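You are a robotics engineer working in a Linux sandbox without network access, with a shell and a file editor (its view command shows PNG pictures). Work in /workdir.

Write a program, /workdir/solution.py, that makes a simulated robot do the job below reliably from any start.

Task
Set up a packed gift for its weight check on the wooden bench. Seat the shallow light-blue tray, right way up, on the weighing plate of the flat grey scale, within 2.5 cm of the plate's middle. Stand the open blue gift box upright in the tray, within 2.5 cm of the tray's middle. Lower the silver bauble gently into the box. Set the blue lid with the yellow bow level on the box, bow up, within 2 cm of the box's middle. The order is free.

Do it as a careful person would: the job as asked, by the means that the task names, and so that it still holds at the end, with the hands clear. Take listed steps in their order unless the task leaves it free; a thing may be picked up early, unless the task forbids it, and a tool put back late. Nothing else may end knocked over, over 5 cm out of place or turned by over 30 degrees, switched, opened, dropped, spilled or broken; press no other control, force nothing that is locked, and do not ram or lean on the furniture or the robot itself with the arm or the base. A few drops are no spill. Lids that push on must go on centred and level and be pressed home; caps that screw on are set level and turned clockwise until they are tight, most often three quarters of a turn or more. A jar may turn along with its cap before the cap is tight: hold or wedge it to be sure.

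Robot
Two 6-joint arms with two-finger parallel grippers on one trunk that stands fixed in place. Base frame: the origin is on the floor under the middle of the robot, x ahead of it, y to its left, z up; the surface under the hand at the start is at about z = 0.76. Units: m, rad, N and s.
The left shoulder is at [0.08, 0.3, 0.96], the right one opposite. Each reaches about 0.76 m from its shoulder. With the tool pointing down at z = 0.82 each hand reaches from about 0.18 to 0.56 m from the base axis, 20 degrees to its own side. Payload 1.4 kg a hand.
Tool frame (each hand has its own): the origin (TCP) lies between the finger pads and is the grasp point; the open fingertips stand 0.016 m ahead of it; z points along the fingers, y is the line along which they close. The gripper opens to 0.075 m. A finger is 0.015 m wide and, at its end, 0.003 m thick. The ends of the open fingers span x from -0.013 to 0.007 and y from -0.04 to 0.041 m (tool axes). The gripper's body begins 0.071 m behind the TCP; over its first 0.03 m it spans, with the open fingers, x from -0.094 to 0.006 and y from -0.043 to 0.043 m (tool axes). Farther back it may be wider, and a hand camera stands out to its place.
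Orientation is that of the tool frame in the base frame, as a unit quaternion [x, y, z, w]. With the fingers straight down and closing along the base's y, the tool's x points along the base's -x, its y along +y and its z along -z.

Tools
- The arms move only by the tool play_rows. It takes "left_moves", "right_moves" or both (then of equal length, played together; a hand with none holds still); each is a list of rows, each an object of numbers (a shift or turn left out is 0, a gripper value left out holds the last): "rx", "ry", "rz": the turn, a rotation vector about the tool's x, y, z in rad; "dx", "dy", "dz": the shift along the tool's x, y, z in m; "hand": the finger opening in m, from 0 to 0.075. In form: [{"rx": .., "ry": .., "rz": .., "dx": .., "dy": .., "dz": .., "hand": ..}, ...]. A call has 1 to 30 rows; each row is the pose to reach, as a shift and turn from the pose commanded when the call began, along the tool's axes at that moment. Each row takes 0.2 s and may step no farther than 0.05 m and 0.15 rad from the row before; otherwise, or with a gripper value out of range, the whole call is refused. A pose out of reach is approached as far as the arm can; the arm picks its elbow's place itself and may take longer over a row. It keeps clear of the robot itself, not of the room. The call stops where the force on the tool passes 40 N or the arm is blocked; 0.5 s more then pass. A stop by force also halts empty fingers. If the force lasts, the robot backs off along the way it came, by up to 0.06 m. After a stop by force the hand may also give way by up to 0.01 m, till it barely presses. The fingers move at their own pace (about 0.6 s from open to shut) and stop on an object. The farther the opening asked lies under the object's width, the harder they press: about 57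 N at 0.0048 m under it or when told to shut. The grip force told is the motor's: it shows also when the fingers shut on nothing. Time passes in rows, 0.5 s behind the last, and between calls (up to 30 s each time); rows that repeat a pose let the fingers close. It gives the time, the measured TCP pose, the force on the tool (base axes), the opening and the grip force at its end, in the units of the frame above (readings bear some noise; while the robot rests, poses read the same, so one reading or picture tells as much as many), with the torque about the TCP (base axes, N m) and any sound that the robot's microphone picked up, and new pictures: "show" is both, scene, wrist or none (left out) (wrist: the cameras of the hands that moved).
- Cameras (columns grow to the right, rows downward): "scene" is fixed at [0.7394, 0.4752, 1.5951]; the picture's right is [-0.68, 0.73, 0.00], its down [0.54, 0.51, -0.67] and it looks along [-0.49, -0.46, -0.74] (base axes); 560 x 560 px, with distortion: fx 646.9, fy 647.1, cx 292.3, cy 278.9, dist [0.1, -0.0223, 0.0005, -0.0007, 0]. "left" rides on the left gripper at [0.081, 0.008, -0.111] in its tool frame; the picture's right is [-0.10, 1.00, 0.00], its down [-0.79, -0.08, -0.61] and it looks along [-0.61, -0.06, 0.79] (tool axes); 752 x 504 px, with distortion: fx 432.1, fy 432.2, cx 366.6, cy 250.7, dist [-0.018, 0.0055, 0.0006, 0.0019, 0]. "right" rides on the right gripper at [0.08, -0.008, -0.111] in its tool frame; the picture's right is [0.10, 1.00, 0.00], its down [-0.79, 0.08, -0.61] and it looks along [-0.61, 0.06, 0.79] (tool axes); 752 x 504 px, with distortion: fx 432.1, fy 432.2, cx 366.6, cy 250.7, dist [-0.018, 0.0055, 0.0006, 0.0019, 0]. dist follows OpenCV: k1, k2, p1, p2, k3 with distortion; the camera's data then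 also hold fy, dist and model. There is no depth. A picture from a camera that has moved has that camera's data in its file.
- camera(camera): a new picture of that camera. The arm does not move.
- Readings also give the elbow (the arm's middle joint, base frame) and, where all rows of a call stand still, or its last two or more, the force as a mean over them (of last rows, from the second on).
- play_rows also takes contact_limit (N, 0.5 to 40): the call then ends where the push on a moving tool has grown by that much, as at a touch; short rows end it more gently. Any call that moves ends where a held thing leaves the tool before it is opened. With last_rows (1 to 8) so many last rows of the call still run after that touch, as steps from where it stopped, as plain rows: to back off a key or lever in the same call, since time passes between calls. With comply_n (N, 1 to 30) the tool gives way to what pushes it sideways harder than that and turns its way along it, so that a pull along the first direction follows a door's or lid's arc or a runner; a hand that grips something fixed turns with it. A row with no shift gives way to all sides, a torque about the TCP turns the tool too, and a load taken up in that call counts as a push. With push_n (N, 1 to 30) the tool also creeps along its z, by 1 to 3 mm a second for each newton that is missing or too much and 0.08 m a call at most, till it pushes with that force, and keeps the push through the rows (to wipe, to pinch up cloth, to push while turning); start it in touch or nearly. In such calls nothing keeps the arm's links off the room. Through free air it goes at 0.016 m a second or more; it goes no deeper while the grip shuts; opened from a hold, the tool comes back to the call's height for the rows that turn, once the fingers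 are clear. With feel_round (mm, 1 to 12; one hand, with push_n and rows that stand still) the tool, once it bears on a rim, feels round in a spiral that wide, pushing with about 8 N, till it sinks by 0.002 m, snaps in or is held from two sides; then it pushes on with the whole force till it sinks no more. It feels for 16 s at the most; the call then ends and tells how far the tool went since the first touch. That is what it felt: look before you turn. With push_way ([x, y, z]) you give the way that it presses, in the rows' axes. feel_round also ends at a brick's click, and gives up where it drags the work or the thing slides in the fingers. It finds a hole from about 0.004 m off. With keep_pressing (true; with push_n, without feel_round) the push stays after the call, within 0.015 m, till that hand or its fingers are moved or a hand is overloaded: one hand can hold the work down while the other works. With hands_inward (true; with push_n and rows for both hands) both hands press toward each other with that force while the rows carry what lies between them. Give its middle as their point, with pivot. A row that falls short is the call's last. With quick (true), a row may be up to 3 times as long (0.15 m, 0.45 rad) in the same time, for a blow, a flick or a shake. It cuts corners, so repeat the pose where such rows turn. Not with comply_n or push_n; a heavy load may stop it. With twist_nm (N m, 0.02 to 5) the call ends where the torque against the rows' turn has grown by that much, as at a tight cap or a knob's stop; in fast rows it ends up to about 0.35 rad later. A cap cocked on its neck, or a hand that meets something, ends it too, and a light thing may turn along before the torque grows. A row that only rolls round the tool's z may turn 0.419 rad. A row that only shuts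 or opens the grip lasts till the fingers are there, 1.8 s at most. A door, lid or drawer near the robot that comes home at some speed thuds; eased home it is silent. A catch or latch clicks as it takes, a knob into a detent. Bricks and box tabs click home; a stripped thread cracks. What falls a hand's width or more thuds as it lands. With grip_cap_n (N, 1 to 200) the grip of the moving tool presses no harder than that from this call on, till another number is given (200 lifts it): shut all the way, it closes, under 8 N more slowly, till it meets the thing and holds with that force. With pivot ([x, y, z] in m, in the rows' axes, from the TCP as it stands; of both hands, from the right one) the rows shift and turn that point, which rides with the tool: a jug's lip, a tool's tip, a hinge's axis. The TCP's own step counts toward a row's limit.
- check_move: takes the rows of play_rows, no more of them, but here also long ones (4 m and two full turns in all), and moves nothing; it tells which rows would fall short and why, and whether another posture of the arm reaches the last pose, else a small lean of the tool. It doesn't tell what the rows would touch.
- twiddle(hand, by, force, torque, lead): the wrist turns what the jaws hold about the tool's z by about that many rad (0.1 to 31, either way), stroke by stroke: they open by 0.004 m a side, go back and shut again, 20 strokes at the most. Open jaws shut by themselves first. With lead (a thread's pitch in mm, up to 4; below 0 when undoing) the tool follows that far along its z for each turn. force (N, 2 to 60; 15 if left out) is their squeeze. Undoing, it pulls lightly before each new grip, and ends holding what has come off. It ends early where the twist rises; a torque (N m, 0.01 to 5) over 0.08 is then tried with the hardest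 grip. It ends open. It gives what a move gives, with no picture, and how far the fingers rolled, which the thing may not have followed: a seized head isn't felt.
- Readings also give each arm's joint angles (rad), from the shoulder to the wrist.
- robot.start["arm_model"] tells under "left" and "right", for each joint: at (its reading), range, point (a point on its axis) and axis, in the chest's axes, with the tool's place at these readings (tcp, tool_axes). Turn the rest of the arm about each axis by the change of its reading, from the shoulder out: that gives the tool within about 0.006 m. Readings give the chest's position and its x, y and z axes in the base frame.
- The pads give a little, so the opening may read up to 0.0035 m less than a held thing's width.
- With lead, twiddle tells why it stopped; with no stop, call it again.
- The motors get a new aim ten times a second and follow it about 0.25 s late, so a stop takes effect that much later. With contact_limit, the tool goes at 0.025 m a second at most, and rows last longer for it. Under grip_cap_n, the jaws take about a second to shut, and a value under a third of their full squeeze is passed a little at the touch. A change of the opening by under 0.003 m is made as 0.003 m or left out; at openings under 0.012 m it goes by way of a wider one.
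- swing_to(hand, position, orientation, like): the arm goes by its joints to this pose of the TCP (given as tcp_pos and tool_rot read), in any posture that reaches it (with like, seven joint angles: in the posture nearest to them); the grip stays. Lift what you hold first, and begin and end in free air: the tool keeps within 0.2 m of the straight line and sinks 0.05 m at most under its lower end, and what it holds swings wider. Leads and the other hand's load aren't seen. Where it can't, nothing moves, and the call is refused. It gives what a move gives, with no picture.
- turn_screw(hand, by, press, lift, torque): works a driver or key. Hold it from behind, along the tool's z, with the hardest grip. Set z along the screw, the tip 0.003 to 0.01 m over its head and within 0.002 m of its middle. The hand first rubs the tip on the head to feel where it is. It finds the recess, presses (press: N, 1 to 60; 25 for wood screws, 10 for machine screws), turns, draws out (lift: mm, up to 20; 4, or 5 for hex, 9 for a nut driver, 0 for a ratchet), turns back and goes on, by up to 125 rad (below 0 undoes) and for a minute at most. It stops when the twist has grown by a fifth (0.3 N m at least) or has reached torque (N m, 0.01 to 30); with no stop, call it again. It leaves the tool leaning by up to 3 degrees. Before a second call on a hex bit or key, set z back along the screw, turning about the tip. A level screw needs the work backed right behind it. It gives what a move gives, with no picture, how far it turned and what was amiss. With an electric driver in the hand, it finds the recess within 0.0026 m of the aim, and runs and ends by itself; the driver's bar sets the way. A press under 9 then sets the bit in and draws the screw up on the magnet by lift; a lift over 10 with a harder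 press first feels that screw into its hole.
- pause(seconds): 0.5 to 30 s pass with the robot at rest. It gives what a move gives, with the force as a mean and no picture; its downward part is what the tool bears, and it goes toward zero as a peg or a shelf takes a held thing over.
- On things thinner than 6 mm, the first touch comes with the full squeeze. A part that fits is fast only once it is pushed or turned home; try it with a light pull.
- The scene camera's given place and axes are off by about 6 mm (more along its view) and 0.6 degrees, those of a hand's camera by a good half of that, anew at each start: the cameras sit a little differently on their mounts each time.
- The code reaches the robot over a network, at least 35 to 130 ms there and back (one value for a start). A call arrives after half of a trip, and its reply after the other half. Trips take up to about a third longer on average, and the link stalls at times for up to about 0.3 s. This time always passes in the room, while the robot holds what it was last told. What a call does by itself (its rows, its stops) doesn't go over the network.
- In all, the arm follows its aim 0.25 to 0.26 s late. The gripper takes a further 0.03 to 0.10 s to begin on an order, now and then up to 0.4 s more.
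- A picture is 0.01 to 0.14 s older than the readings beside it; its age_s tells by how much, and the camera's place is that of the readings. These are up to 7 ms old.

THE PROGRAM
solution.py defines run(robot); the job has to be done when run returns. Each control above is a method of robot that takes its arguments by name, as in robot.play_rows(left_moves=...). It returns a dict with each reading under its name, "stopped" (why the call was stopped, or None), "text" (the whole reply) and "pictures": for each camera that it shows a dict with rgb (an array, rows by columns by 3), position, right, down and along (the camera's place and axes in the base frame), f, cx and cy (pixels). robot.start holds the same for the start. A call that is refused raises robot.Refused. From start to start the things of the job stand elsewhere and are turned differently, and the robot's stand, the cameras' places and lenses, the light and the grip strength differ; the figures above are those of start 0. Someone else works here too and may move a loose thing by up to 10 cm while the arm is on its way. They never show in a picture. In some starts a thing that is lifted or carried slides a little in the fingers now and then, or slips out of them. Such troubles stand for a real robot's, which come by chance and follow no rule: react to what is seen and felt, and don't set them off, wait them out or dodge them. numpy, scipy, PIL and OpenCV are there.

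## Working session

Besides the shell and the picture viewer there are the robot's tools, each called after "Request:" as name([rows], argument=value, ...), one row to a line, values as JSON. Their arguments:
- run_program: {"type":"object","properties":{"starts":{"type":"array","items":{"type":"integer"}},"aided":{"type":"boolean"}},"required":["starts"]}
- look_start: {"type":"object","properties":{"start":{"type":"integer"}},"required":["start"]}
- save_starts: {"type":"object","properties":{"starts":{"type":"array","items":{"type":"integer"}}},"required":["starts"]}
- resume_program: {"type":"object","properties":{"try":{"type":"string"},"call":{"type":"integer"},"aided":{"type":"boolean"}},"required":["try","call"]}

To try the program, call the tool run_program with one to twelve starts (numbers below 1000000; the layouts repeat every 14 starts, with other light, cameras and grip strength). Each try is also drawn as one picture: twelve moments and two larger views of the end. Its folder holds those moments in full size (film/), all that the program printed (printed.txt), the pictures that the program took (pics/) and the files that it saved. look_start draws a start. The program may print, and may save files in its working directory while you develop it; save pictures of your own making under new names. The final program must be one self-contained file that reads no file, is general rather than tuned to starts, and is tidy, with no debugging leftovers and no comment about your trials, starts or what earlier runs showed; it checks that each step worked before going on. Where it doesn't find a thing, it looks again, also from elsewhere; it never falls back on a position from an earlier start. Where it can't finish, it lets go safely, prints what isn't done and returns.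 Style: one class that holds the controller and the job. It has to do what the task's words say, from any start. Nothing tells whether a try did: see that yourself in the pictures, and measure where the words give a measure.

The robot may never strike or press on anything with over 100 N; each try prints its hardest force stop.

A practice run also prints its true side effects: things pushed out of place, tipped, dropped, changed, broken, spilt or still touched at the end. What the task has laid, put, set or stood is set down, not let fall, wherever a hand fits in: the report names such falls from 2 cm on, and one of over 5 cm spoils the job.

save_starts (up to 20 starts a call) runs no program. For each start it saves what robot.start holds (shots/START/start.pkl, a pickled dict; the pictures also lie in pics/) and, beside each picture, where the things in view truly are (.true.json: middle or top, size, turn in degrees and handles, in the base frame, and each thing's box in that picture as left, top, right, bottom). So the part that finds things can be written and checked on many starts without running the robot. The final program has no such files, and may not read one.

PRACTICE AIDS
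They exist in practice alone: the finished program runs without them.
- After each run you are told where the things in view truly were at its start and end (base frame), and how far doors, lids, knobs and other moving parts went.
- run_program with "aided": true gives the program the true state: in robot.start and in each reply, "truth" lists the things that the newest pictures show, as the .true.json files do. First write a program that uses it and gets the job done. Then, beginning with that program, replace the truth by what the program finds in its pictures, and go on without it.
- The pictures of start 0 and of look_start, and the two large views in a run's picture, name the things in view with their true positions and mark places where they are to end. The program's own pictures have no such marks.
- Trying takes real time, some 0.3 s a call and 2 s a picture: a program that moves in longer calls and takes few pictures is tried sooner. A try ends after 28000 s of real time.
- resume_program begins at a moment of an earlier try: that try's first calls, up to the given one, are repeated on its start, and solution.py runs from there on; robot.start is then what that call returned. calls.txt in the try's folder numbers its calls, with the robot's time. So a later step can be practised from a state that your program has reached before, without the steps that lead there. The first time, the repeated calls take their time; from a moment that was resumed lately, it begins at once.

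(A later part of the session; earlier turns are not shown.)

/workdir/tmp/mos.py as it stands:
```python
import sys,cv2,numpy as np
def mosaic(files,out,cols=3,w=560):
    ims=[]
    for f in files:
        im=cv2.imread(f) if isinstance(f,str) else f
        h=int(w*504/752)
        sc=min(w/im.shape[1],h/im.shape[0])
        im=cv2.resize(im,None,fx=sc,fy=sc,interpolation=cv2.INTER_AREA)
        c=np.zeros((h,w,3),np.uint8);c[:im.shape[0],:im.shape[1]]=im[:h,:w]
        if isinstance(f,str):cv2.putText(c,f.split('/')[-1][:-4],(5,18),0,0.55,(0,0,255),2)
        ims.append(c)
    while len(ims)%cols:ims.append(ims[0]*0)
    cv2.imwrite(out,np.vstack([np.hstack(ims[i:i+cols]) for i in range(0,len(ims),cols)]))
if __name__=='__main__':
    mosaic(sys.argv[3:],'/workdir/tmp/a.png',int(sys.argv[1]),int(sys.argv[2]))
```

```bash
cd /workdir; cat src/d_core.py
```

```text
# ---------------------------------------------------------------- the controller and the job

# Standard deviations (m, rad) of what the readings and the cameras' data may be off by.
ARM_ERRORS = np.r_[[0.03] * 6, np.repeat([0.008, 0.04, 0.004, 0.02], 3)]
ARM_PLAY = np.repeat([0.0012, 0.006], 3)
SCENE_ERRORS, MOUNT_ERRORS = np.repeat([0.007, 0.011], 3), np.array([0.003, 0.003, 0.004, 0.006, 0.006, 0.006])
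FIT_ERRORS = np.repeat([0.0003, 0.002], 3)
STANDING = np.array([0.02, 0.02, 0.0004, 0.002, 0.002, 0.2])

# What lies under each thing at the end, and how high over its place it is brought in.
RESTS_ON = dict(tray=("scale",), box=("tray",), bauble=(), lid=("box",))
HOVER = dict(tray=0.02, box=0.03, bauble=0.11, lid=0.05)


def fellow(hand):
    return HANDS[hand == "left"]


def crowding(clearance):
    """A cost that grows as a hand comes near to things, and is infinite where it would touch them."""
    return np.where(clearance > 0.004, 2 * ramp(clearance, 0.025, 0.004) ** 2, np.inf)


class Trouble(Exception):
    """A step did not work out and has to be taken again."""


class GiftJob:
    """Keeps one joint estimate of the arms' errors, the cameras and the things, and does the job with it."""

    def __init__(self, robot):
        self.robot, self.readings, self.views = robot, dict(robot.start), {}
        start = robot.start
        chest = pose(start["chest position"], np.transpose(start["chest axes"]))
        sizes = dict(left=24, right=24, scene=6, left_camera=6, right_camera=6, **dict.fromkeys(SHAPES, 6))
        self.slots = {name: slice(end - size, end) for (name, size), end in zip(sizes.items(), np.cumsum(list(sizes.values())))}
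        self.spread = np.zeros((sum(sizes.values()),) * 2)
        self.frames, self.arms = {}, {}
        self.assume("scene", camera_pose(start["pictures"]["scene"]), SCENE_ERRORS)
        for hand in HANDS:
            arm = self.arms[hand] = make_arm(start["arm_model"][hand], chest)
            arm.aim = self.read_pose(hand)
            arm.joints = self.read_joints(hand)
            arm.errors, arm.mounted = np.zeros(24), False
            arm.drag, arm.drag_spread = np.c_[np.zeros(6), JOINT_FRICTION], np.eye(2) * (JOINT_FRICTION[:, None, None] * [1, 0.3]) ** 2
            self.spread[self.slots[hand], self.slots[hand]] = np.diag(np.r_[ARM_ERRORS, ARM_PLAY] ** 2)
            self.assume(hand + "_camera", inverse(arm.aim) @ camera_pose(start["pictures"][hand]), MOUNT_ERRORS, hand)

    # ------------------------------------------------------------ the estimate

    def assume(self, name, T, deviations, parent=None):
        """Begins the estimate of a frame anew, at T in its parent's frame."""
        slot = self.slots[name]
        self.frames[name] = SimpleNamespace(pose=T, parent=parent)
        self.spread[slot], self.spread[:, slot] = 0, 0
        self.spread[slot, slot] = np.diag(np.square(deviations))

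    def frame(self, name):
        """Where a hand, camera or thing truly is, and how that depends on the estimate's unknowns."""
        slope = np.zeros((6, len(self.spread)))
        if name in HANDS:
            arm = self.arms[name]
            offsets, bend, shift, play = arm.errors.reshape(4, 6)
            T, jacobian, _ = arm_chain(arm, arm.joints + offsets)
            slope[:, self.slots[name]] = np.hstack([jacobian, in_axes_of(T), np.eye(6), np.eye(6)])
            return nudged(T @ nudged(np.eye(4), bend), shift + play), slope
        own = self.frames[name]
        parent, slope = self.frame(own.parent) if own.parent else (np.eye(4), slope)
        T = parent @ own.pose
        slope = lever(T[:3, 3] - parent[:3, 3]) @ slope
        slope[:, self.slots[name]] += in_axes_of(parent)
        return T, slope

    def where(self, name):
        return self.frame(name)[0]

    def relation(self, base, name):
        """The pose of one frame in another, and how that depends on the estimate's unknowns."""
        (B, base_slope), (T, slope) = self.frame(base), self.frame(name)
        return inverse(B) @ T, in_axes_of(B).T @ (slope - lever(T[:3, 3] - B[:3, 3]) @ base_slope)

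    def things(self, *but):
        return {name: self.where(name) for name in SHAPES if name in self.frames and name not in but}

    def held_by(self, hand):
        return next((name for name in self.things() if self.frames[name].parent == hand), None)

    def absorb(self, camera, name, fit):
        """An iterated Kalman update with an edge fit."""
        basis, sharpness = np.linalg.qr(fit.slope)
        noise = np.eye(6) + sharpness @ np.diag(FIT_ERRORS ** 2) @ sharpness.T
        total = np.zeros(len(self.spread))
        for _ in range(3):
            guess, slope = self.relation(camera, name)
            slope = sharpness @ slope
            gain = self.spread @ slope.T @ np.linalg.inv(slope @ self.spread @ slope.T + noise)
            step = gain @ (basis.T @ fit.error - sharpness @ difference(guess, fit.pose) + slope @ total) - total
            total += step
            for other, frame in self.frames.items():
                frame.pose = nudged(frame.pose, step[self.slots[other]])
            for hand, arm in self.arms.items():
                arm.errors += step[self.slots[hand]]
        keep = np.eye(len(total)) - gain @ slope
        self.spread = keep @ self.spread @ keep.T + gain @ noise @ gain.T

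    def age_play(self, hand, way):
        """The play in an arm's joints is forgotten as the hand travels."""
        kept, play = np.exp(-way / 0.08), slice(self.slots[hand].stop - 6, self.slots[hand].stop)
        self.arms[hand].errors[-6:] *= kept
        self.spread[play] *= kept
        self.spread[:, play] *= kept
        self.spread[play, play] += np.diag(ARM_PLAY ** 2) * (1 - kept ** 2)

    # ------------------------------------------------------------ looking

    def look(self, *cameras):
        for camera in cameras:
            self.take(camera, self.robot.camera(camera=camera)["pictures"][camera])

    def take(self, camera, picture):
        """Makes a picture the camera's current view and refines the estimate with all that it shows."""
        view = self.views[camera] = make_view(picture)
        view.camera, view.seen = camera + "_camera" * (camera in HANDS), {}
        if camera in HANDS and not self.arms[camera].mounted and self.gap(camera) > 0.072:
            guess, slope = self.relation(view.camera, camera)
            fit = fit_edges(view, finger_shape(OPEN), guess, guess, slope @ self.spread @ slope.T,
                            lambda points, outline: np.zeros_like(outline), (30, 20, 12, 6, 3))
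            if fit is not None and fit.good.sum() > 0.8 * fit.edges.total:
                self.absorb(view.camera, camera, fit)
                self.arms[camera].mounted = True
        for hand in HANDS:
            T, _ = self.relation(view.camera, hand)
            solids = gripper_solids(self.gap(hand))
            if hand != camera:
                solids += WRIST_SOLIDS + [apply(inverse(self.where(hand)), link) for link in arm_links(self.arms[hand])]
            cover(view, [apply(T, solid) for solid in solids])
        for _ in range(2):
            count = len(view.seen)
            for name in sorted(self.things(*view.seen), key=lambda name: self.frames[name].parent is not None):
                self.track(view, name)
            if len(view.seen) == count:
                break

    def others_in(self, view, name):
        back = inverse(self.where(view.camera))
        return {other: back @ T for other, T in self.things(name).items()}

    def best_fit(self, view, name):
        """The best edge fit of a thing about where it is taken to be."""
        guess, slope = self.relation(view.camera, name)
        if not project(view, apply(guess, SHAPES[name].spots[1]))[1].any():
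            return None
        spread, others = 2 * slope @ self.spread @ slope.T + np.diag(2 * FIT_ERRORS) ** 2, self.others_in(view, name)
        fit = fit_thing(view, name, guess, guess, spread, others, 6)
        if convincing(fit) and fit.share > 0.85:
            return fit
        nearest = max(np.linalg.norm(guess[:3, 3]) - SHAPES[name].half.min(), 0.06)
        reach = np.clip(3 * np.sqrt(np.diag(spread) @ np.repeat([1, 0.005], 3) / 3) / nearest * view.focal[0], 8, 50)
        start, _ = climb_colours(view, name, guess, spread, others)
        return max(fit, fit_thing(view, name, guess, guess, spread, others, reach),
                   fit_thing(view, name, start, guess, spread, others, max(8, reach / 2)), key=merit_of)

    def track(self, view, name):
        fit = self.best_fit(view, name)
        if convincing(fit):
            self.absorb(view.camera, name, fit)
            view.seen[name] = fit

    def seek(self, name):
        """Seeks a thing all over the bench in the current views; says whether it was found."""
        self.frames.pop(name, None)
        radius = SHAPES[name].radius
        step = 0.01 if radius else 0.02
        places = np.array([(x, y, BENCH_Z + radius) for x in np.arange(0.14, 0.88, step) for y in np.arange(-0.6, 0.6, step)])
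        for other, T in self.things().items():
            places = places[distance_to(other, T, places + UP * (0.001 - radius)) > 0.01 * (not radius)]
        found = []
        for view in self.views.values():
            view.seen.pop(name, None)
            camera, slope = self.frame(view.camera)

            def spread_at(place):
                moved, back = lever(place - camera[:3, 3]) @ slope, in_axes_of(camera).T
                return back @ (np.diag(0.6 * STANDING) ** 2 + moved @ self.spread @ moved.T) @ back.T

            fits = seek_thing(view, name, camera, places, spread_at, self.others_in(view, name))
            found += [camera @ fit.pose for fit in fits if convincing(fit) and fit.match > 0.4]
        best, most = None, 45 if radius else 60
        for T in found:
            T = flat_pose(*T[:2, 3], BENCH_Z + radius, yaw_of(T))
            self.assume(name, T, STANDING)
            merit = sum(merit_of(self.best_fit(view, name)) for view in self.views.values())
            if merit > most:
                best, most = T, merit
        self.frames.pop(name, None)
        if best is not None:
            self.assume(name, best, STANDING)
            for view in sorted(self.views.values(), key=lambda view: -merit_of(self.best_fit(view, name))):
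                self.track(view, name)
        return best is not None

    # ------------------------------------------------------------ moving

    def read_pose(self, hand):
        return pose(self.readings[hand + "_tcp_pos"], Rotation.from_quat(self.readings[hand + "_tool_rot"]).as_matrix())

    def read_joints(self, hand):
        """The joint angles, sharpened by the readings of the tool's pose."""
        joints = np.array(self.readings[hand + "_joint angles"])[DRIVEN]
        T, jacobian, _ = arm_chain(self.arms[hand], joints)
        weight = np.repeat([8.0, 1.0], 3)
        return joints + np.linalg.lstsq(np.vstack([jacobian * weight[:, None], np.eye(6)]),
                                        np.r_[difference(self.read_pose(hand), T) * weight, np.zeros(6)], rcond=None)[0]

    def gap(self, hand):
        return self.readings[hand + "_finger_gap"]

    def play(self, hand, aims, gap=None, **options):
        """Plays one call of rows and takes in its readings; returns why it was stopped, if it was."""
        arm = self.arms[hand]
        steps = difference(inverse(arm.aim) @ aims, np.eye(4))
        rows = [dict(zip(("dx", "dy", "dz", "rx", "ry", "rz"), step.tolist())) for step in steps]
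        if gap is not None:
            rows = [dict(row, hand=float(gap)) for row in rows]
        before = self.read_pose(hand)
        reply = self.robot.play_rows(**{hand + "_moves": rows}, **options)
        self.readings.update(reply)
        arm.aim = self.read_pose(hand) if reply["stopped"] else aims[-1]
        arm.joints = self.read_joints(hand)
        self.age_play(hand, apart(before, self.read_pose(hand)))
        self.views.pop(hand, None)
        return reply["stopped"]

    def joints_for(self, hand, goals, start=None):
        """The joint readings at which the fingers truly are at these poses, and how far each falls short."""
        arm = self.arms[hand]
        offsets, bend, shift, play = arm.errors.reshape(4, 6)
        joints, short = arm_solve(arm, nudged(goals, -shift - play) @ inverse(nudged(np.eye(4), bend)),
                                  arm.joints + offsets if start is None else start)
        return joints - offsets, short

    def glide(self, hand, goal, pace=0.03, gap=None, learn=True):
        """Moves the fingers straight to a pose. Each joint is led by its sag and by the friction against its motion."""
        arm, begin = self.arms[hand], self.where(hand)
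        change = difference(goal, begin)
        turning = np.abs(self.joints_for(hand, goal)[0] - arm.joints).max()
        count = 4 + int(2 * max(np.linalg.norm(change[:3]) / pace, np.linalg.norm(change[3:]) / 0.1, turning / min(5 * pace, 0.12)))
        share = np.linspace(0, 1, count + 1)[[0, *range(count + 1)], None]
        path, _ = self.joints_for(hand, nudged(begin, change * share ** 2 * (6 - 8 * share + 3 * share ** 2)))
        sag, friction = arm.drag.T
        ways = [np.clip((arm_solve(arm, arm.aim, arm.joints)[0] - arm.joints - sag) / friction, -1, 1)]
        for step in np.diff(path, axis=0):
            ways.append(np.clip(ways[-1] + step / 0.0004, -1, 1))
        ways = np.array([(ways[0] + ways[3]) / 2] + ways[3:] + 2 * ways[-1:])
        led = path + sag + ways * friction
        aims, first = arm_chain(arm, led)[0], arm.joints
        for chunk in np.array_split(aims, -(-len(aims) // 30)):
            stopped = self.play(hand, chunk, gap)
            if stopped:
                raise Trouble(f"the {hand} arm was stopped ({stopped})")
        if learn:
            self.learn_drag(arm, ways[-1], led[-1] - arm.joints, np.abs(arm.joints - first).max())

    @staticmethod
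    def learn_drag(arm, ways, lag, travel):
        """A Kalman update of each joint's sag and friction from how far it stayed behind its aim."""
        arm.drag_spread[:, 0, 0] += JOINT_FRICTION ** 2 * (0.01 + min(travel, 0.5))
        slope = np.c_[np.ones(6), ways] * (np.abs(ways) > 0.99)[:, None]
        shared = np.einsum("jab,jb->ja", arm.drag_spread, slope)
        gain = shared / (np.sum(slope * shared, 1) + (0.15 * JOINT_FRICTION) ** 2)[:, None]
        arm.drag += gain * (lag - np.sum(slope * arm.drag, 1))[:, None]
        arm.drag[:, 1] = np.clip(arm.drag[:, 1], 0.3 * JOINT_FRICTION, 2 * JOINT_FRICTION)
        arm.drag_spread -= gain[:, :, None] * shared[:, None, :]

    def settle(self, hand, goal, tolerance=0.0015, pace=0.03, gap=None, tries=4):
        for _ in range(tries):
            self.glide(hand, goal, pace, gap)
            if apart(self.where(hand), goal) < tolerance:
                break

    def set_fingers(self, hand, gap, rows=2, **options):
        return self.play(hand, np.tile(self.arms[hand].aim, (rows, 1, 1)), gap, **options)
```

```bash
cd /workdir; cat src/e_plan.py; cat devtail.py; cat exp1.py; cat tmp/off.py tmp/snap.py
```

```text
    # ------------------------------------------------------------ planning

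    def strain(self, hand, goals):
        """A cost for each pose that grows as a joint nears its end, and is infinite out of reach."""
        arm = self.arms[hand]
        joints, short = self.joints_for(hand, goals, arm.at)
        margin = np.minimum(joints - np.maximum(arm.limits[0], [-9, -9, 0.45, -9, 0.25, -9]), arm.limits[1] - joints).min(-1)
        return np.where((short < 5e-4) & (margin > 0.06), 0.06 / np.clip(margin, 0.06, 0.6) - 0.1, np.inf)

    def clearance(self, points, things, hand=None):
        """The least distance of each set of points from these things, and from the hand's fellow."""
        distances = [distance_to(name, T, points) for name, T in things.items()]
        if hand:
            distances.append(distance_to("hand", self.where(fellow(hand)), points) - 0.02)
        return np.min(distances + [np.full(points.shape[:-1], 1.0)], axis=(0, -1))

    def choose_grip(self, name, goals, hands=HANDS):
        """The best hand, grip and goal for bringing a thing to one of these goals (pose, cost)."""
        start, others, points = self.where(name), self.things(name), hand_points(OPENING[name])
        grips, awkward = grips_on(name)
        best = SimpleNamespace(cost=np.inf)
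        for hand in hands:
            def cost_at(T, chosen, rise):
                tools = T @ grips[chosen]
                cost = self.strain(hand, tools) + self.strain(hand, shifted(tools, UP * rise))
                open_ = np.isfinite(cost)
                placed = apply_each(tools[open_], points)
                clear = self.clearance(placed, {other: P for other, P in others.items() if other not in RESTS_ON[name]})
                low = placed[:, points[:, 2] < -0.03, 2].min(1) - BENCH_Z
                cost[open_] += crowding(np.minimum(clear, low))
                return cost

            taking = awkward + cost_at(start, slice(None), 0.04)
            chosen = np.flatnonzero(np.isfinite(taking))
            for goal, extra in goals if len(chosen) else ():
                cost = taking[chosen] + extra + cost_at(goal, chosen, HOVER[name])
                if cost.min() < best.cost:
                    best = SimpleNamespace(cost=cost.min(), hand=hand, grip=grips[chosen[cost.argmin()]], goal=goal)
        if not np.isfinite(best.cost):
            raise Trouble(f"no hand can bring the {name} to its place")
        return best

    def route(self, hand, goal, gap):
        """The lowest clear way to a pose: it runs sideways near the robot and reaches out along x."""
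        start, load = self.where(hand), self.held_by(hand)
        points = hand_points(max(gap, self.gap(hand)))
        if load:
            points = np.vstack([points, apply(self.frames[load].pose, thing_points(load))])
        things = self.things(load)
        near, far = sorted((start, goal), key=lambda T: T[0, 3])
        halfway = nudged(start, difference(goal, start) / 2)
        corner = np.array([near[0, 3], far[1, 3], halfway[2, 3]]) - halfway[:3, 3]
        room = min(0.018, *self.clearance(apply_each(np.array([start, goal]), points), things, hand) - 0.002)
        for bend in (1.0, 0.6, 0.0) if np.linalg.norm(corner) > 0.06 else (0.0,):
            for height in np.arange(min(start[2, 3], goal[2, 3]), BENCH_Z + 0.3, 0.012):
                stops = [shifted(T, UP * max(0, height - T[2, 3])) for T in (start, shifted(halfway, bend * corner), goal)]
                way = np.vstack([between(a, b) for a, b in zip(stops, stops[1:])])
                if not np.isfinite(self.strain(hand, way[1:])).all():
                    continue
                placed = apply_each(way, points)
                if self.clearance(placed, things, hand).min() > room and placed[..., 2].min() > BENCH_Z + 0.005:
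                    return [stops[0], stops[1], stops[2], goal] if bend else [stops[0], stops[2], goal]
        raise Trouble(f"the {hand} hand has no clear way")

    def travel(self, hand, goal, gap=None):
        for stop in self.route(hand, goal, gap or 0.0):
            if apart(stop, self.where(hand)) > 0.004:
                self.glide(hand, stop, gap=gap)

    def watch(self, hand, target):
        """Brings a free hand to where its camera has a good, slanting view of a point."""
        arm, mount = self.arms[hand], self.frames[hand + "_camera"].pose
        ahead = target - arm.points[0]
        sight = mount[:3, :3] @ [0, -0.27, 0.96]
        poses, costs = [], []
        for swing in np.radians([-30, -15, 0, 15, 30]):
            for tilt in np.radians([5, 15, 25, 35, 45]):
                for distance in (0.3, 0.34, 0.38, 0.43, 0.5):
                    axes = hand_axes(np.arctan2(ahead[1], ahead[0]) + swing, tilt)
                    poses.append(pose(target - axes @ (mount[:3, 3] + distance * sight), axes))
                    costs.append(4 * distance + abs(tilt - 0.35) + 0.6 * abs(swing))
        poses = np.array(poses)
        clear = self.clearance(apply_each(poses, hand_points(OPEN)), self.things(), hand)
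        costs = costs + self.strain(hand, poses) + crowding(clear / 2.5)
        if not np.isfinite(costs.min()):
            raise Trouble(f"the {hand} hand has no place to watch from")
        self.travel(hand, poses[costs.argmin()], OPEN)

    def park(self, hand):
        side = 1 if hand == "left" else -1
        self.travel(hand, pose((0.27, 0.27 * side, BENCH_Z + 0.22), hand_axes(-0.3 * side, 0.15)), OPEN)

import pickle, time
np.set_printoptions(precision=1, suppress=True, linewidth=200)
NAMES={'weighing tray':'tray','gift box':'box','box lid':'lid','parcel scale':'scale','round bauble':'bauble'}
class Spy:
    def __init__(s,robot):
        s.r=robot;s.start=robot.start;s.Refused=robot.Refused;s.n=0;s.truth=robot.start.get('truth');s.log=[];s.pics=3
    def __getattr__(s,name):
        def f(**k):
            o=getattr(s.r,name)(**k);s.n+=1;s.pics+=len(o.get('pictures') or {})
            if o.get('truth'):s.truth=o['truth']
            s.log.append((name,k,{a:b for a,b in o.items() if a!='pictures'}))
            return o
        return f
def mmdeg(d):return np.r_[d[:3]*1000,np.degrees(d[3:])]
class DevJob(GiftJob):
    def __init__(s,robot):
        s.f=open('dev.txt','w',buffering=1);super().__init__(Spy(robot));s.snaps=0
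    def p(s,*a):print('#%d'%s.robot.n,*a,file=s.f)
    def say(s,t):s.p('SAY',t);print(t)
    def take(s,camera,picture):
        state=pickle.dumps((s.frames,s.arms,s.spread,s.readings and {k:v for k,v in s.readings.items() if k!='pictures'}))
        before=s.things()
        super().take(camera,picture);v=s.views[camera];out=''
        pickle.dump((camera,{k:(cv2.imencode('.png',x)[1] if k=='rgb' else x) for k,x in picture.items()},state),open('snap%03d.pkl'%s.robot.n if s.robot.n else 'snap000%s.pkl'%camera,'wb'))
        for n in before:
            if n in v.seen:f=v.seen[n];out+=' %s:%d/%d/%.2f/%.2f'%(n,f.count,f.against,f.share,f.hue)
            else:
                f=s.best_fit(v,n)
                if f is not None:out+=' (%s:%d/%d/%.2f/%.2f)'%(n,f.count,f.against,f.share,f.hue)
        s.p('look',camera,'pic',s.robot.pics-1,out)
    def truth(s,*names):
        for t in s.robot.truth or ():
            n=NAMES.get(t['name'])
            if n in names and 'centre' in t:
                e=''
                if n in s.frames:
                    T=s.where(n);e='est %s yaw %.1f lean %.1f'%(T[:3,3]*1000,np.degrees(yaw_of(T)),np.degrees(lean_of(T)))
                s.p('   truth',n,t['centre'],t['foot_top_z'],t['yaw'],t['tilt'],e)
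    def glide(s,hand,goal,*a,**k):
        d0=apart(goal,s.where(hand))
        try:super().glide(hand,goal,*a,**k)
        finally:s.p('glide',hand,'%.0f'%(d0*1000),'to',(goal[:3,3]*1000).round(),'err',mmdeg(difference(s.where(hand),goal)),'F',s.readings[hand+'_force'],'gap',s.gap(hand),s.readings['stopped'] or '')
    def set_fingers(s,hand,gap,*a,**k):
        r=super().set_fingers(hand,gap,*a,**k);s.p('fingers',hand,gap,k,'->',s.gap(hand),s.readings[hand+'_grip_force'],r or '');return r
    def choose_grip(s,name,*a,**k):
        p=super().choose_grip(name,*a,**k);T=s.where(name)@p.grip;G=p.goal@p.grip;hd=lambda T:np.degrees(np.arctan2(-T[0,1],T[1,1]))
        s.p('plan %s %s tilt %.0f hd %.0f>%.0f at %s c%.2f'%(name,p.hand,np.degrees(np.arccos(-T[2,2])),hd(T),hd(G),((G-p.goal)[:2,3]*1000).round(),p.cost));return p
    def seek(s,name,*a,**k):
        r=super().seek(name,*a,**k);s.p('seek',name,r,s.where(name)[:3,3]*1000 if r else '',[c for c,v in s.views.items() if name in v.seen]);return r
    def done(s):
        pickle.dump(s.robot.log,open('log.pkl','wb'))

def pick(j,name,plan,observe=True):
    hand=plan.hand
    def at(back):return j.where(name)@plan.grip@pose((0,0,-back))
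    j.travel(hand,shifted(at(0.04),UP*0.03),OPENING[name]);j.look(hand,'scene')
    j.settle(hand,at(0.03),0.003);j.look(hand)
    j.settle(hand,at(0.0),pace=0.012);j.look(hand,'scene');j.truth(name)
    j.p('grip err',mmdeg(difference(inverse(j.where(name))@j.where(hand),plan.grip)))
    j.set_fingers(hand,0.0,6,grip_cap_n=SQUEEZE[name])
    j.assume(name,inverse(j.where(hand))@j.where(name),[0.003,0.003,0.003,0.04,0.04,0.04],hand)
    j.look(hand,'scene');j.truth(name)
    j.glide(hand,shifted(j.where(hand),UP*0.025),0.012)
    j.spread[j.slots[name],j.slots[name]]+=np.diag([0.003,0.003,0.003,0.04,0.04,0.04])**2
    j.look(hand,'scene');j.truth(name)
    j.p('in hand',mmdeg(difference(inverse(j.frames[name].pose),plan.grip)))
def put(j,name,plan,goal,hover):
    hand=plan.hand;other=fellow(hand)
    def at(up):return shifted(goal(),UP*up)@inverse(j.frames[name].pose)
    j.travel(hand,at(hover));j.look(hand,'scene');j.truth(name)
    if name!='tray':
        j.watch(other,j.where(name)[:3,3]-UP*0.02);j.look(other)
    low={'tray':0.008,'box':0.016,'lid':0.034,'bauble':0.01}[name]
    for i in range(2):
        j.settle(hand,at(low),0.001,0.012);j.look(*([other] if name!='tray' else []),hand,'scene');j.truth(name)
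        j.p('off',mmdeg(difference(j.where(name),goal())))
    j.settle(hand,at(low),0.001,0.012)
    j.glide(hand,at(-0.003),0.005,learn=False);j.look(*([other] if name!='tray' else []),hand,'scene');j.truth(name)
    j.p('off',mmdeg(difference(j.where(name),goal())))
    T=j.where(name);j.set_fingers(hand,OPENING[name],3);j.assume(name,T,[0.004]*3+[0.03]*3)
    j.glide(hand,shifted(j.where(hand)@pose((0,0,-0.04)),UP*0.03),0.015)
    j.look(*([other] if name!='tray' else []),hand,'scene');j.truth(name);j.p('off',mmdeg(difference(j.where(name),goal())))
def run(robot):
    j=DevJob(robot)
    try:
        for c in ('scene','left','right'):j.take(c,robot.start['pictures'][c])
        for n in ('scale','box','tray','lid','bauble'):j.seek(n)
        for h in HANDS:j.park(h)
        j.look('scene','left','right')
        for n in ('scale','box','tray','lid','bauble'):
            if n not in j.frames:j.seek(n)
        j.truth(*SHAPES)
        for n,base,off in (('tray','scale',(0,0.01,0.018)),('box','tray',(0,0,0.002)),('bauble','box',(0,0,0.034)),('lid','box',(0,0,0.07))):
            ks=(0,2) if n=='tray' else range(4) if n!='bauble' else np.arange(0,4,1/9)
            B=j.where(base);plan=j.choose_grip(n,[(B@flat_pose(*off,k*np.pi/2),0) for k in ks]);rel=inverse(B)@plan.goal
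            if np.linalg.norm(j.where(fellow(plan.hand))[0,3]-0.27)>0.02:j.park(fellow(plan.hand))
            pick(j,n,plan)
            put(j,n,plan,lambda:j.where(base)@rel,HOVER[n])
        for h in HANDS:j.park(h)
    except Trouble as e:j.p('TROUBLE',e)
    finally:j.done()
import time,sys,pickle,json,numpy as np,cv2,glob
sys.path.insert(0,'/workdir/tmp')
from mos import mosaic
np.set_printoptions(precision=2,suppress=True,linewidth=200)
exec(compile(''.join(open(f).read() for f in sorted(glob.glob('/workdir/src/*.py'))),'all','exec'))
NAMES={'weighing tray':'tray','gift box':'box','box lid':'lid','parcel scale':'scale','round bauble':'bauble'}
def truth_poses(truth):
    out={}
    for t in truth:
        if t['name'] in NAMES and 'centre' in t:
            n=NAMES[t['name']];c=t['centre']
            out[n]=flat_pose(c[0],c[1],t['foot_top_z'][0]+(0.03 if n=='bauble' else 0),np.radians(t['yaw']))
    return out
def start_truth(i):
    return truth_poses(sum((json.load(open(f'/workdir/shots/{j}/pics/000_{c}.true.json'))['things'] for c in('scene','left','right') for j in range(i%14,60,14)),[]))
def start_job(i):
    s=pickle.load(open(f'/workdir/shots/{i}/start.pkl','rb'));j=GiftJob(SimpleNamespace(start=s))
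    for c in ('scene','left','right'):j.take(c,s['pictures'][c])
    for n in ('scale','box','tray','lid','bauble'):j.seek(n)
    return j
def wire(im,view,pts,sc,col):
    if pts[:,2].min()>0.01:
        cv2.polylines(im,[cv2.convexHull(((project(view,pts)[0]+0.5)*sc).astype(np.int32))],True,col,1,cv2.LINE_AA)
exec(open('/workdir/tmp/off.py').read())
def load(run,n):
    d=glob.glob(f'/workdir/runs/{run}*')[0]
    camera,pic,state=pickle.load(open(f'{d}/snap{n:03d}.pkl','rb'));pic['rgb']=cv2.imdecode(pic['rgb'],1)
    j=GiftJob(SimpleNamespace(start=START));j.frames,j.arms,j.spread,j.readings=pickle.loads(state)
    return j,camera,pic
START=pickle.load(open('/workdir/shots/0/start.pkl','rb'))
def draw(j,camera,only=None,dots=True):
    v=j.views[camera];sc=2 if camera=='scene' else 1.5;im=cv2.resize(v.rgb[:,:,::-1],None,fx=sc,fy=sc,interpolation=cv2.INTER_CUBIC);txt=''
    cov=cv2.resize(v.covered,im.shape[1::-1])>0.5
    im[cov]=im[cov]*[1,0.8,1]+[0,0,20]*(im[cov]<230)
    for n in j.things():
        f=v.seen.get(n) or j.best_fit(v,n)
        if f is None or (only and n not in only):continue
        txt+=(' %s:%d/%d/%.2f/%.2f/%.2f' if n in v.seen else ' (%s:%d/%d/%.2f/%.2f/%.2f)')%(n,f.count,f.against,f.share,f.match,f.hue)
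        px=project(v,apply(f.pose,f.edges.places))[0]
        if dots:
          for t,h,g in zip(px,f.edges.hit,f.good):
            cv2.circle(im,tuple(((t+0.5)*sc*16-8).astype(int)),24,(0,255,0) if g else (0,0,255) if h else (255,0,255),-1,cv2.LINE_AA,4)
    if camera=='scene':
        c=project(v,apply(inverse(j.where('scene')),j.where(only[0] if only else 'scale')[:3,3]+UP*0.04))[0]*sc
        x,y=int(np.clip(c[0]-282,0,im.shape[1]-564)),int(np.clip(c[1]-189,0,im.shape[0]-378));im=cv2.resize(im[y:y+378,x:x+564],None,fx=2,fy=2)
    else:im=np.ascontiguousarray(im[::-1,::-1])
    return im,txt
if __name__=='__main__':
    ims=[];only=[a for a in sys.argv[2:] if a in SHAPES]
    for n in [int(a) for a in sys.argv[2:] if a.isdigit()]:
        j,camera,pic=load(sys.argv[1],n);j.take(camera,pic);im,txt=draw(j,camera,only,'-n' not in sys.argv);print(n,camera,txt)
        cv2.putText(im,str(n),(5,30),0,1,(0,0,255),2);ims.append(im)
    cols=1 if len(ims)==1 else 2 if len(ims)<=4 else 3
    mosaic(ims,'/workdir/tmp/a.png',cols,{1:1100,2:750,3:600}[cols])
```

```bash
cd /workdir; cat tmp/t11.py tmp/t13.py; cat runs/007_start7/dev.txt | cut -c1-220 | grep -v glide | head -120
```

```text
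exec(open('/workdir/tmp/off.py').read())
for i in range(int(sys.argv[1]),int(sys.argv[2])):
    t=time.time();j=start_job(i);TP=start_truth(i);out=''
    for n in SHAPES:
        if n in j.frames:
            T=j.where(n);out+=' %s %s %.0f %s|'%(n,((T-TP[n])[:2,3]*1000).round(),np.degrees(wrapped(yaw_of(T)-yaw_of(TP[n]),SHAPES[n].symmetry or 1e-3)),''.join(c[0] for c,v in j.views.items() if n in v.seen))
        else:out+=' %s MISSING|'%n
    print(i,'%.1f'%(time.time()-t),[int(a.mounted) for a in j.arms.values()],out)
exec(open('/workdir/tmp/off.py').read())
def desc(j,n,p):
    T=j.where(n)@p.grip;G=p.goal@p.grip
    hd=lambda T:np.degrees(np.arctan2(-T[0,1],T[1,1]))
    return '%s %s tilt %.0f hd %.0f>%.0f at %s c%.2f|'%(n,p.hand[0],np.degrees(np.arccos(-T[2,2])),hd(T),hd(G),((G-p.goal)[:2,3]*1000).round(),p.cost)
for i in range(14):
    s=pickle.load(open(f'/workdir/shots/{i}/start.pkl','rb'));j=GiftJob(SimpleNamespace(start=s));TP=start_truth(i)
    for n,T in TP.items():j.assume(n,T,STANDING)
    S=TP['scale'];out='';t=time.time()
    for n,base,off in (('tray','scale',(0,0.01,0.018)),('box','tray',(0,0,0.002)),('bauble','box',(0,0,0.034)),('lid','box',(0,0,0.07))):
        B=j.where(base);ks=(0,2) if n=='tray' else range(4) if n!='bauble' else np.arange(0,4,1/9)
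        try:
            p=j.choose_grip(n,[(B@flat_pose(*off,k*np.pi/2),0) for k in ks]);out+=desc(j,n,p);j.assume(n,p.goal,STANDING)
        except Trouble as e:out+=str(e)+'|';j.assume(n,B@flat_pose(*off,0),STANDING)
    print(i,'%.1f'%(time.time()-t),out)
#0 look scene pic 2 
#0 look left pic 2 
#0 look right pic 2 
#0 seek scale True [592.3  27.3 760. ] ['scene']
#0 seek box True [ 539.8 -224.3  760.1] ['scene']
#0 seek tray True [365.8 237.5 759.9] ['scene', 'left']
#0 seek lid True [355.1  32.3 760. ] ['scene']
#0 seek bauble True [700.3 168.8 790. ] ['scene']
#5 look scene pic 3  lid:69/0/0.95/0.79 tray:62/0/0.98/0.76 box:77/2/0.73/0.92 scale:100/0/1.00/0.90 bauble:32/1/0.76/1.00
#6 look left pic 4  lid:120/3/0.82/0.77 tray:140/0/1.00/0.76 box:63/0/0.43/0.57 (scale:32/0/0.35/0.56) bauble:24/0/0.57/0.63
#7 look right pic 5  lid:101/1/0.81/0.74 tray:44/0/0.47/0.53 box:74/0/0.42/0.61 (scale:15/0/0.17/0.19)
#7    truth tray [0.363, 0.233, 0.766] [0.76, 0.772] -90.0 0 est [367.6 236.6 760.2] yaw 89.6 lean 0.0
#7    truth box [0.537, -0.223, 0.808] [0.76, 0.857] -7.0 0 est [ 538.8 -222.1  760.1] yaw -7.2 lean 0.0
#7    truth bauble [0.696, 0.167, 0.797] [0.76, 0.835] 9.0 0 est [700.6 167.5 790. ] yaw -14.2 lean 0.0
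#7    truth lid [0.351, 0.03, 0.786] [0.76, 0.812] -21.0 0 est [354.6  32.8 759.9] yaw 158.6 lean 0.0
#7 plan tray left tilt 29 hd -0>-0 at [-9. 84.] c0.59
#9 look left pic 6  (lid:17/0/0.05/0.03) tray:134/0/0.60/0.47 scale:115/0/0.82/0.69 (bauble:7/0/0.14/0.09)
#10 look scene pic 7  lid:68/0/0.93/0.79 tray:62/0/0.98/0.70 box:77/2/0.73/0.91 scale:100/0/1.00/0.91 bauble:33/0/0.79/1.00
#12 look left pic 8  (tray:30/124/0.13/-0.03) scale:98/0/0.64/0.50
#17 look left pic 9  (tray:20/114/0.08/-0.06) scale:83/0/0.49/0.27
#18 look scene pic 10  lid:68/0/0.93/0.80 (tray:0/42/0.00/-0.08) box:77/2/0.73/0.92 scale:100/0/1.00/0.91 bauble:32/0/0.76/1.00
#18    truth tray [0.444, 0.226, 0.766] [0.76, 0.772] -91.0 0 est [370.6 235.8 760. ] yaw 89.7 lean 0.1
#18 grip err [ 1.1  0.2  0.9 -0.3  0.1  0.1]
#19 fingers left 0.0 {'grip_cap_n': 25} -> 0.0 0.0 
#20 look left pic 11  (tray:49/16/0.23/0.18) scale:80/0/0.48/0.28 (bauble:12/1/0.23/-0.00)
#21 look scene pic 12  lid:69/0/0.95/0.79 (tray:13/45/0.21/-0.19) box:76/2/0.72/0.92 scale:100/0/1.00/0.91 bauble:32/0/0.76/1.00
#21    truth tray [0.444, 0.226, 0.766] [0.76, 0.772] -91.0 0 est [369.9 236.  760. ] yaw 89.8 lean 0.0
#23 look left pic 13  (tray:81/45/0.41/0.48) scale:87/0/0.53/0.46 (bauble:20/1/0.39/0.34)
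#24 look scene pic 14  lid:68/0/0.93/0.79 (tray:10/50/0.16/-0.37) box:77/2/0.73/0.92 scale:100/0/1.00/0.91 bauble:32/0/0.76/1.00
#24    truth tray [0.444, 0.226, 0.766] [0.76, 0.772] -91.0 0 est [368.8 236.8 783.5] yaw 90.0 lean 0.2
#24 in hand [ 1.1  3.  -1.6  0.2  0.2  0.2]
#29 look left pic 15  (scale:24/0/0.05/0.07) (bauble:23/5/0.23/0.33)
#30 look scene pic 16  lid:68/0/0.93/0.79 (tray:30/0/0.37/0.08) box:74/3/0.70/0.93 scale:70/0/0.70/0.32 bauble:33/0/0.79/1.00
#30    truth tray [0.444, 0.226, 0.766] [0.76, 0.772] -91.0 0 est [601.2  32.  789.5] yaw 89.7 lean 0.7
#35 look left pic 17  (tray:36/22/0.15/0.06) (bauble:20/6/0.20/0.10)
#36 look scene pic 18  lid:69/0/0.95/0.79 (tray:28/0/0.34/0.07) box:74/3/0.70/0.93 scale:76/0/0.76/0.33 bauble:34/0/0.81/0.99
#36    truth tray [0.444, 0.226, 0.766] [0.76, 0.772] -91.0 0 est [605.4  31.9 783. ] yaw 89.6 lean 0.3
#36 off [-1.1  1.5  4.9  0.2  0.3  0. ]
#41 look left pic 19  (bauble:21/6/0.20/0.30)
#42 look scene pic 20  lid:69/0/0.95/0.79 (tray:29/0/0.35/0.08) box:75/3/0.71/0.93 scale:76/0/0.76/0.33 bauble:33/0/0.79/0.99
#42    truth tray [0.444, 0.226, 0.766] [0.76, 0.772] -91.0 0 est [607.1  31.4 785.4] yaw 89.9 lean 0.3
#42 off [0.6 0.9 7.3 0.1 0.  0.2]
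#48 look left pic 21  (tray:35/20/0.15/0.08) (scale:19/0/0.04/0.10) (bauble:17/5/0.16/0.23)
#49 look scene pic 22  lid:69/0/0.95/0.79 (tray:19/0/0.23/0.07) box:75/3/0.71/0.92 scale:76/0/0.76/0.32 bauble:33/0/0.79/0.99
#49    truth tray [0.444, 0.226, 0.766] [0.76, 0.772] -91.0 0 est [608.1  31.4 778.6] yaw 89.8 lean 0.2
#49 off [1.6 0.8 0.6 0.  0.  0.2]
#50 fingers left 0.024 {} -> 0.0239 0.1 
#52 look left pic 23  tray:96/2/0.48/0.13 (scale:118/0/0.30/0.62) bauble:50/0/0.57/0.53
#53 look scene pic 24  lid:69/0/0.95/0.79 box:74/3/0.70/0.93 scale:71/0/0.71/0.89 bauble:34/0/0.81/1.00
#53    truth tray [0.444, 0.226, 0.766] [0.76, 0.772] -91.0 0 est [622.5  30.  766.9] yaw 89.5 lean 0.3
#53 off [ 26.5  -0.4 -11.1   0.   -0.   -0.1]
#53 plan box right tilt 45 hd -7>-0 at [-13. -64.] c0.79
#59 look right pic 25  (box:117/12/0.34/0.55)
#60 look scene pic 26  lid:69/0/0.95/0.79 box:73/2/0.70/0.90 scale:77/0/0.77/0.90 bauble:30/0/0.71/1.00
#62 look right pic 27  (box:43/0/0.12/0.37)
#64 look right pic 28  (box:103/31/0.28/0.28)
#65 look scene pic 29  lid:69/0/0.95/0.79 box:66/2/0.63/0.86 scale:75/0/0.75/0.90 bauble:32/0/0.76/1.00
#65    truth box [0.537, -0.223, 0.808] [0.76, 0.857] -7.0 0 est [ 532.1 -223.   760.5] yaw -7.2 lean 0.1
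#65 grip err [-0.9 -0.   0.  -0.1 -0.  -0.1]
#66 fingers right 0.0 {'grip_cap_n': 25} -> 0.0025 24.0 
#67 look right pic 30  (box:46/0/0.14/0.17)
#68 look scene pic 31  lid:68/0/0.93/0.79 box:63/1/0.60/0.85 scale:76/0/0.76/0.90 bauble:32/0/0.76/1.00
#68    truth box [0.538, -0.221, 0.809] [0.76, 0.858] -6.0 0 est [ 532.9 -221.4  762. ] yaw -6.6 lean 0.8
#70 look right pic 32  (box:59/0/0.18/0.27)
#71 look scene pic 33  lid:69/0/0.95/0.79 box:61/1/0.58/0.86 scale:74/0/0.74/0.90 bauble:31/0/0.74/1.00
#71    truth box [0.533, -0.222, 0.827] [0.777, 0.877] -6.0 1 est [ 527.2 -222.2  779.6] yaw -6.6 lean 1.3
#71 in hand [ 2.4 -0.8  1.4  0.8 -0.7 -0. ]
#76 look right pic 34  (box:150/0/0.40/0.28)
#77 look scene pic 35  (lid:9/0/0.12/0.11) box:54/0/0.51/0.73 (scale:17/0/0.17/0.21) bauble:32/0/0.76/0.99
#77    truth box [0.624, 0.024, 0.844] [0.794, 0.894] 0.0 1 est [616.5  27.6 791. ] yaw -0.3 lean 1.2
#81 look left pic 36  (lid:14/0/0.04/0.04) (tray:5/1/0.04/0.07) box:145/4/0.55/0.69 scale:116/0/0.55/0.47 bauble:68/1/0.89/0.63
#86 look left pic 37  (lid:14/0/0.04/0.04) box:153/6/0.59/0.69 scale:99/0/0.47/0.47 bauble:69/1/0.90/0.61
#87 look right pic 38  (tray:26/5/0.10/0.03) (box:148/0/0.39/0.25)
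#88 look scene pic 39  (lid:10/0/0.14/0.11) (box:52/1/0.42/0.71) (scale:23/0/0.23/0.24) bauble:35/0/0.83/0.99
#88    truth box [0.628, 0.027, 0.832] [0.783, 0.881] 0.0 0 est [622.7  26.1 781.8] yaw -0.6 lean 0.2
#88 off [ 0.4 -3.1 13.2 -0.5  0.  -0.1]
#93 look left pic 40  (lid:14/0/0.04/0.04) box:152/4/0.58/0.67 scale:89/0/0.42/0.47 bauble:69/1/0.90/0.63
#94 look right pic 41  (tray:21/7/0.08/0.03) (box:149/0/0.40/0.25)
#95 look scene pic 42  (lid:10/0/0.14/0.11) box:47/2/0.44/0.70 (scale:17/0/0.17/0.23) bauble:35/0/0.83/0.98
#95    truth box [0.63, 0.029, 0.839] [0.789, 0.889] 0.0 1 est [626.7  29.5 790.5] yaw -0.6 lean 1.1
#95 off [ 4.4  0.2 21.9  0.3 -0.7 -0. ]
#101 look left pic 43  (lid:14/0/0.04/0.04) box:165/6/0.63/0.67 (scale:77/0/0.37/0.46) bauble:69/1/0.90/0.60
#102 look right pic 44  (tray:29/6/0.11/0.04) (box:147/0/0.39/0.27)
#103 look scene pic 45  (lid:10/1/0.14/0.11) box:45/0/0.43/0.69 (scale:22/0/0.22/0.22) bauble:34/0/0.81/0.99
#103    truth box [0.63, 0.029, 0.827] [0.778, 0.876] 0.0 0 est [625.9  30.  778.9] yaw -0.3 lean 0.8
#103 off [ 3.6  0.6 10.3  0.4 -0.   0.2]
#104 fingers right 0.036 {} -> 0.0357 0.0 
#106 look left pic 46  (lid:14/0/0.04/0.04) (tray:5/1/0.04/0.07) box:166/6/0.64/0.74 (scale:81/0/0.39/0.46) bauble:67/2/0.87/0.60
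#107 look right pic 47  (box:79/16/0.21/0.48)
#108 look scene pic 48  (lid:10/0/0.14/0.11) box:53/2/0.50/0.77 (scale:39/0/0.39/0.32) bauble:34/0/0.81/0.99
#108    truth box [0.63, 0.03, 0.827] [0.778, 0.875] 0.0 0 est [625.8  29.5 778.9] yaw -0.3 lean 0.2
#108 off [ 3.5 -0.  10.3 -0.2  0.3  0.3]
#108 plan bauble left tilt 53 hd -18>-0 at [-13.  -0.] c2.09
#113 look left pic 49  (box:163/0/0.31/0.33) (bauble:50/1/0.42/0.34)
#114 look scene pic 50  lid:69/0/0.95/0.79 box:52/2/0.50/0.77 scale:50/0/0.50/0.33 (bauble:20/1/0.48/0.99)
#118 look left pic 51  (box:194/0/0.37/0.22) bauble:105/0/0.88/0.42
#122 look left pic 52  (box:184/5/0.37/0.30) bauble:111/0/0.93/0.33
#123 look scene pic 53  lid:69/0/0.95/0.78 box:69/2/0.56/0.77 scale:57/0/0.56/0.32 (bauble:22/1/0.52/0.85)
#123    truth bauble [0.696, 0.167, 0.797] [0.76, 0.835] 9.0 0 est [694.  166.4 789.9] yaw -7.8 lean 0.0
#123 grip err [ 0.   0.8  0.2  0.   0.  -0. ]
#124 fingers left 0.0 {'grip_cap_n': 15} -> 0.0137 14.2 
#125 look left pic 54  (box:195/9/0.40/0.27) bauble:110/0/0.92/0.36
#126 look scene pic 55  lid:69/0/0.95/0.79 box:53/2/0.50/0.78 scale:55/0/0.54/0.32 (bauble:21/1/0.50/0.84)
#126    truth bauble [0.696, 0.168, 0.797] [0.76, 0.835] 9.0 1 est [693.9 166.6 789.4] yaw -6.0 lean 0.5
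#128 look left pic 56  (box:198/3/0.40/0.27) bauble:106/1/0.88/0.47
#129 look scene pic 57  lid:69/0/0.95/0.79 box:70/2/0.56/0.77 scale:54/0/0.53/0.32 bauble:31/1/0.74/0.85
#129    truth bauble [0.695, 0.168, 0.813] [0.775, 0.851] 9.0 1 est [693.1 167.7 805.5] yaw -3.1 lean 4.7
#129 in hand [-1.2 -2.  -0.2  4.  -1.6 -4.8]
#134 look left pic 58  (box:70/0/0.17/0.11) bauble:102/1/0.85/0.20
#135 look scene pic 59  lid:33/0/0.45/0.40 box:56/2/0.53/0.67 scale:44/0/0.44/0.29 bauble:39/0/0.81/0.06
#135    truth bauble [0.628, 0.027, 0.92] [0.881, 0.96] 22.0 4 est [623.3  26.4 913.2] yaw 9.8 lean 1.1
#138 look right pic 60  (tray:6/3/0.06/0.03) box:129/1/0.67/0.69 (scale:12/0/0.08/0.10) bauble:48/0/0.79/0.32
#143 look right pic 61  box:111/1/0.58/0.61
#144 look left pic 62  (box:117/0/0.39/0.00)
#145 look scene pic 63  lid:37/0/0.51/0.39 box:55/2/0.52/0.66 (scale:22/0/0.22/0.19)
#145    truth bauble [0.63, 0.03, 0.828] [0.788, 0.867] 23.0 3 est [624.8  29.1 821.3] yaw 9.8 lean 0.8
#145 off [-1.  -0.1  8.   0.4  0.3 -0. ]
#150 look right pic 64  box:113/1/0.58/0.61
#151 look left pic 65  (box:119/0/0.40/0.03)
#152 look scene pic 66  lid:37/0/0.51/0.40 box:53/2/0.50/0.66 (scale:24/0/0.24/0.18)
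```

```bash
cd /workdir; python3 tmp/snap.py 007 18 88 114 135 box
```

```text
18 scene  box:38/2/0.56/0.91/0.90
88 scene  (box:24/2/0.41/0.71/0.90)
114 scene  (box:32/2/0.48/0.76/0.86)
135 scene  (box:34/2/0.51/0.65/0.84)
```

View /workdir/tmp/a.png

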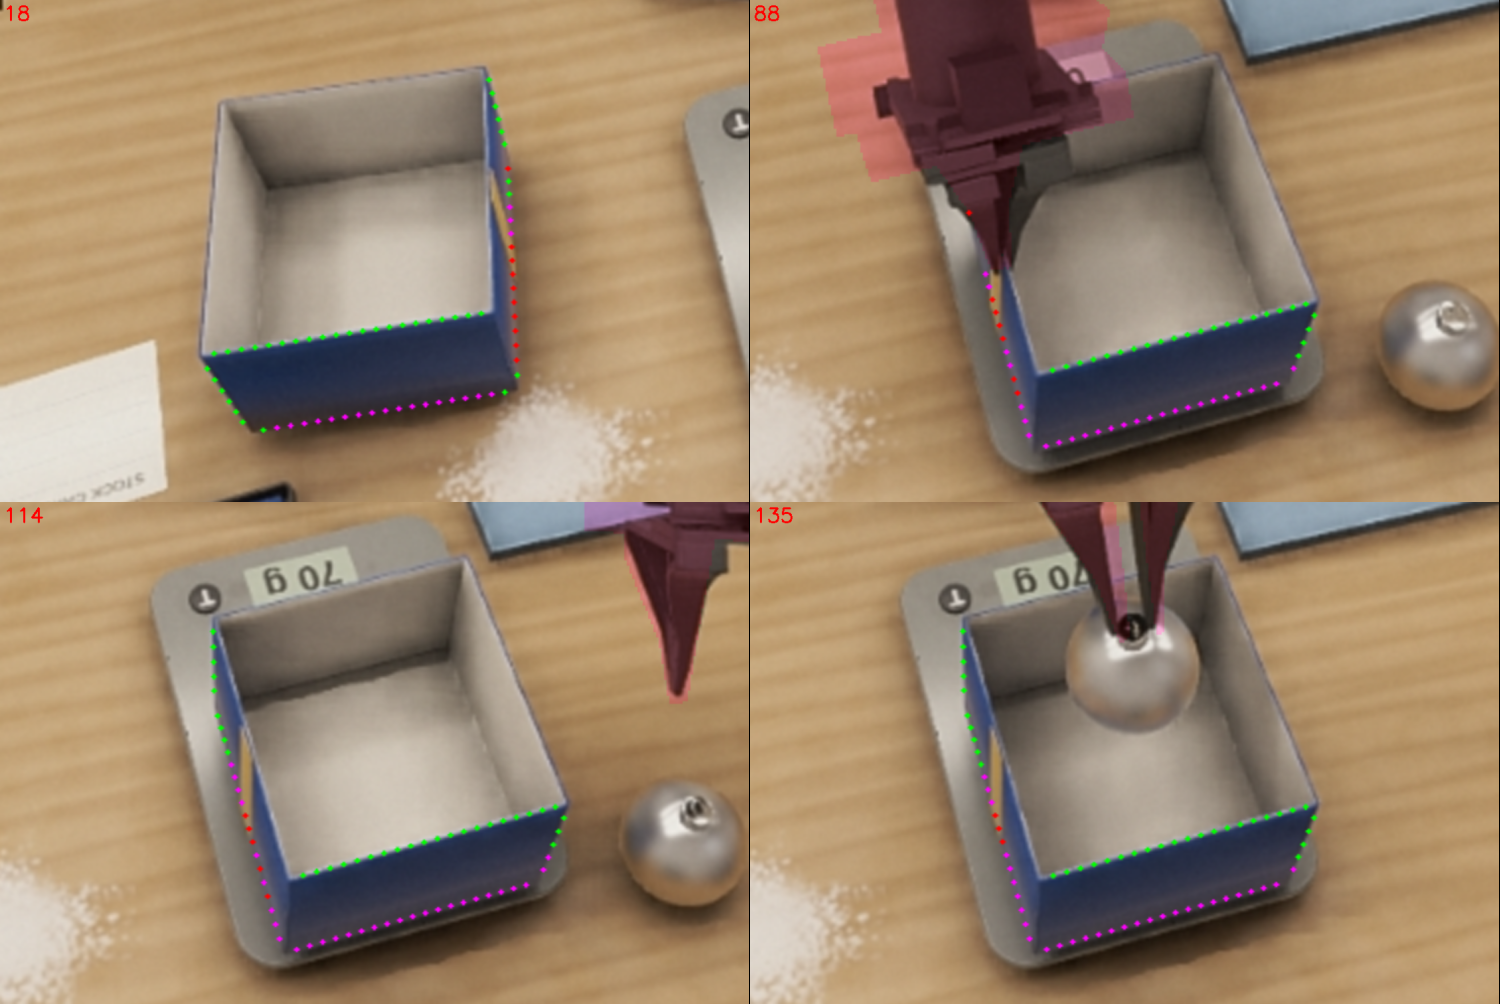

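```bash
cd /workdir; python3 tmp/snap.py 007 59 62 64 67 76 87 107 81 138 box
```

```text
59 right  box:86/0/0.92/0.54/0.98
62 right  box:83/0/0.83/0.55/0.96
64 right  box:69/0/0.80/0.19/0.77
67 right  (box:28/12/0.35/0.35/0.94)
76 right  (box:54/12/0.66/0.32/0.91)
87 right  box:77/0/0.96/0.30/0.94
107 right  box:78/6/0.93/0.49/0.98
81 left  box:145/4/0.91/0.69/0.95
138 right  box:123/1/0.98/0.69/0.94
```

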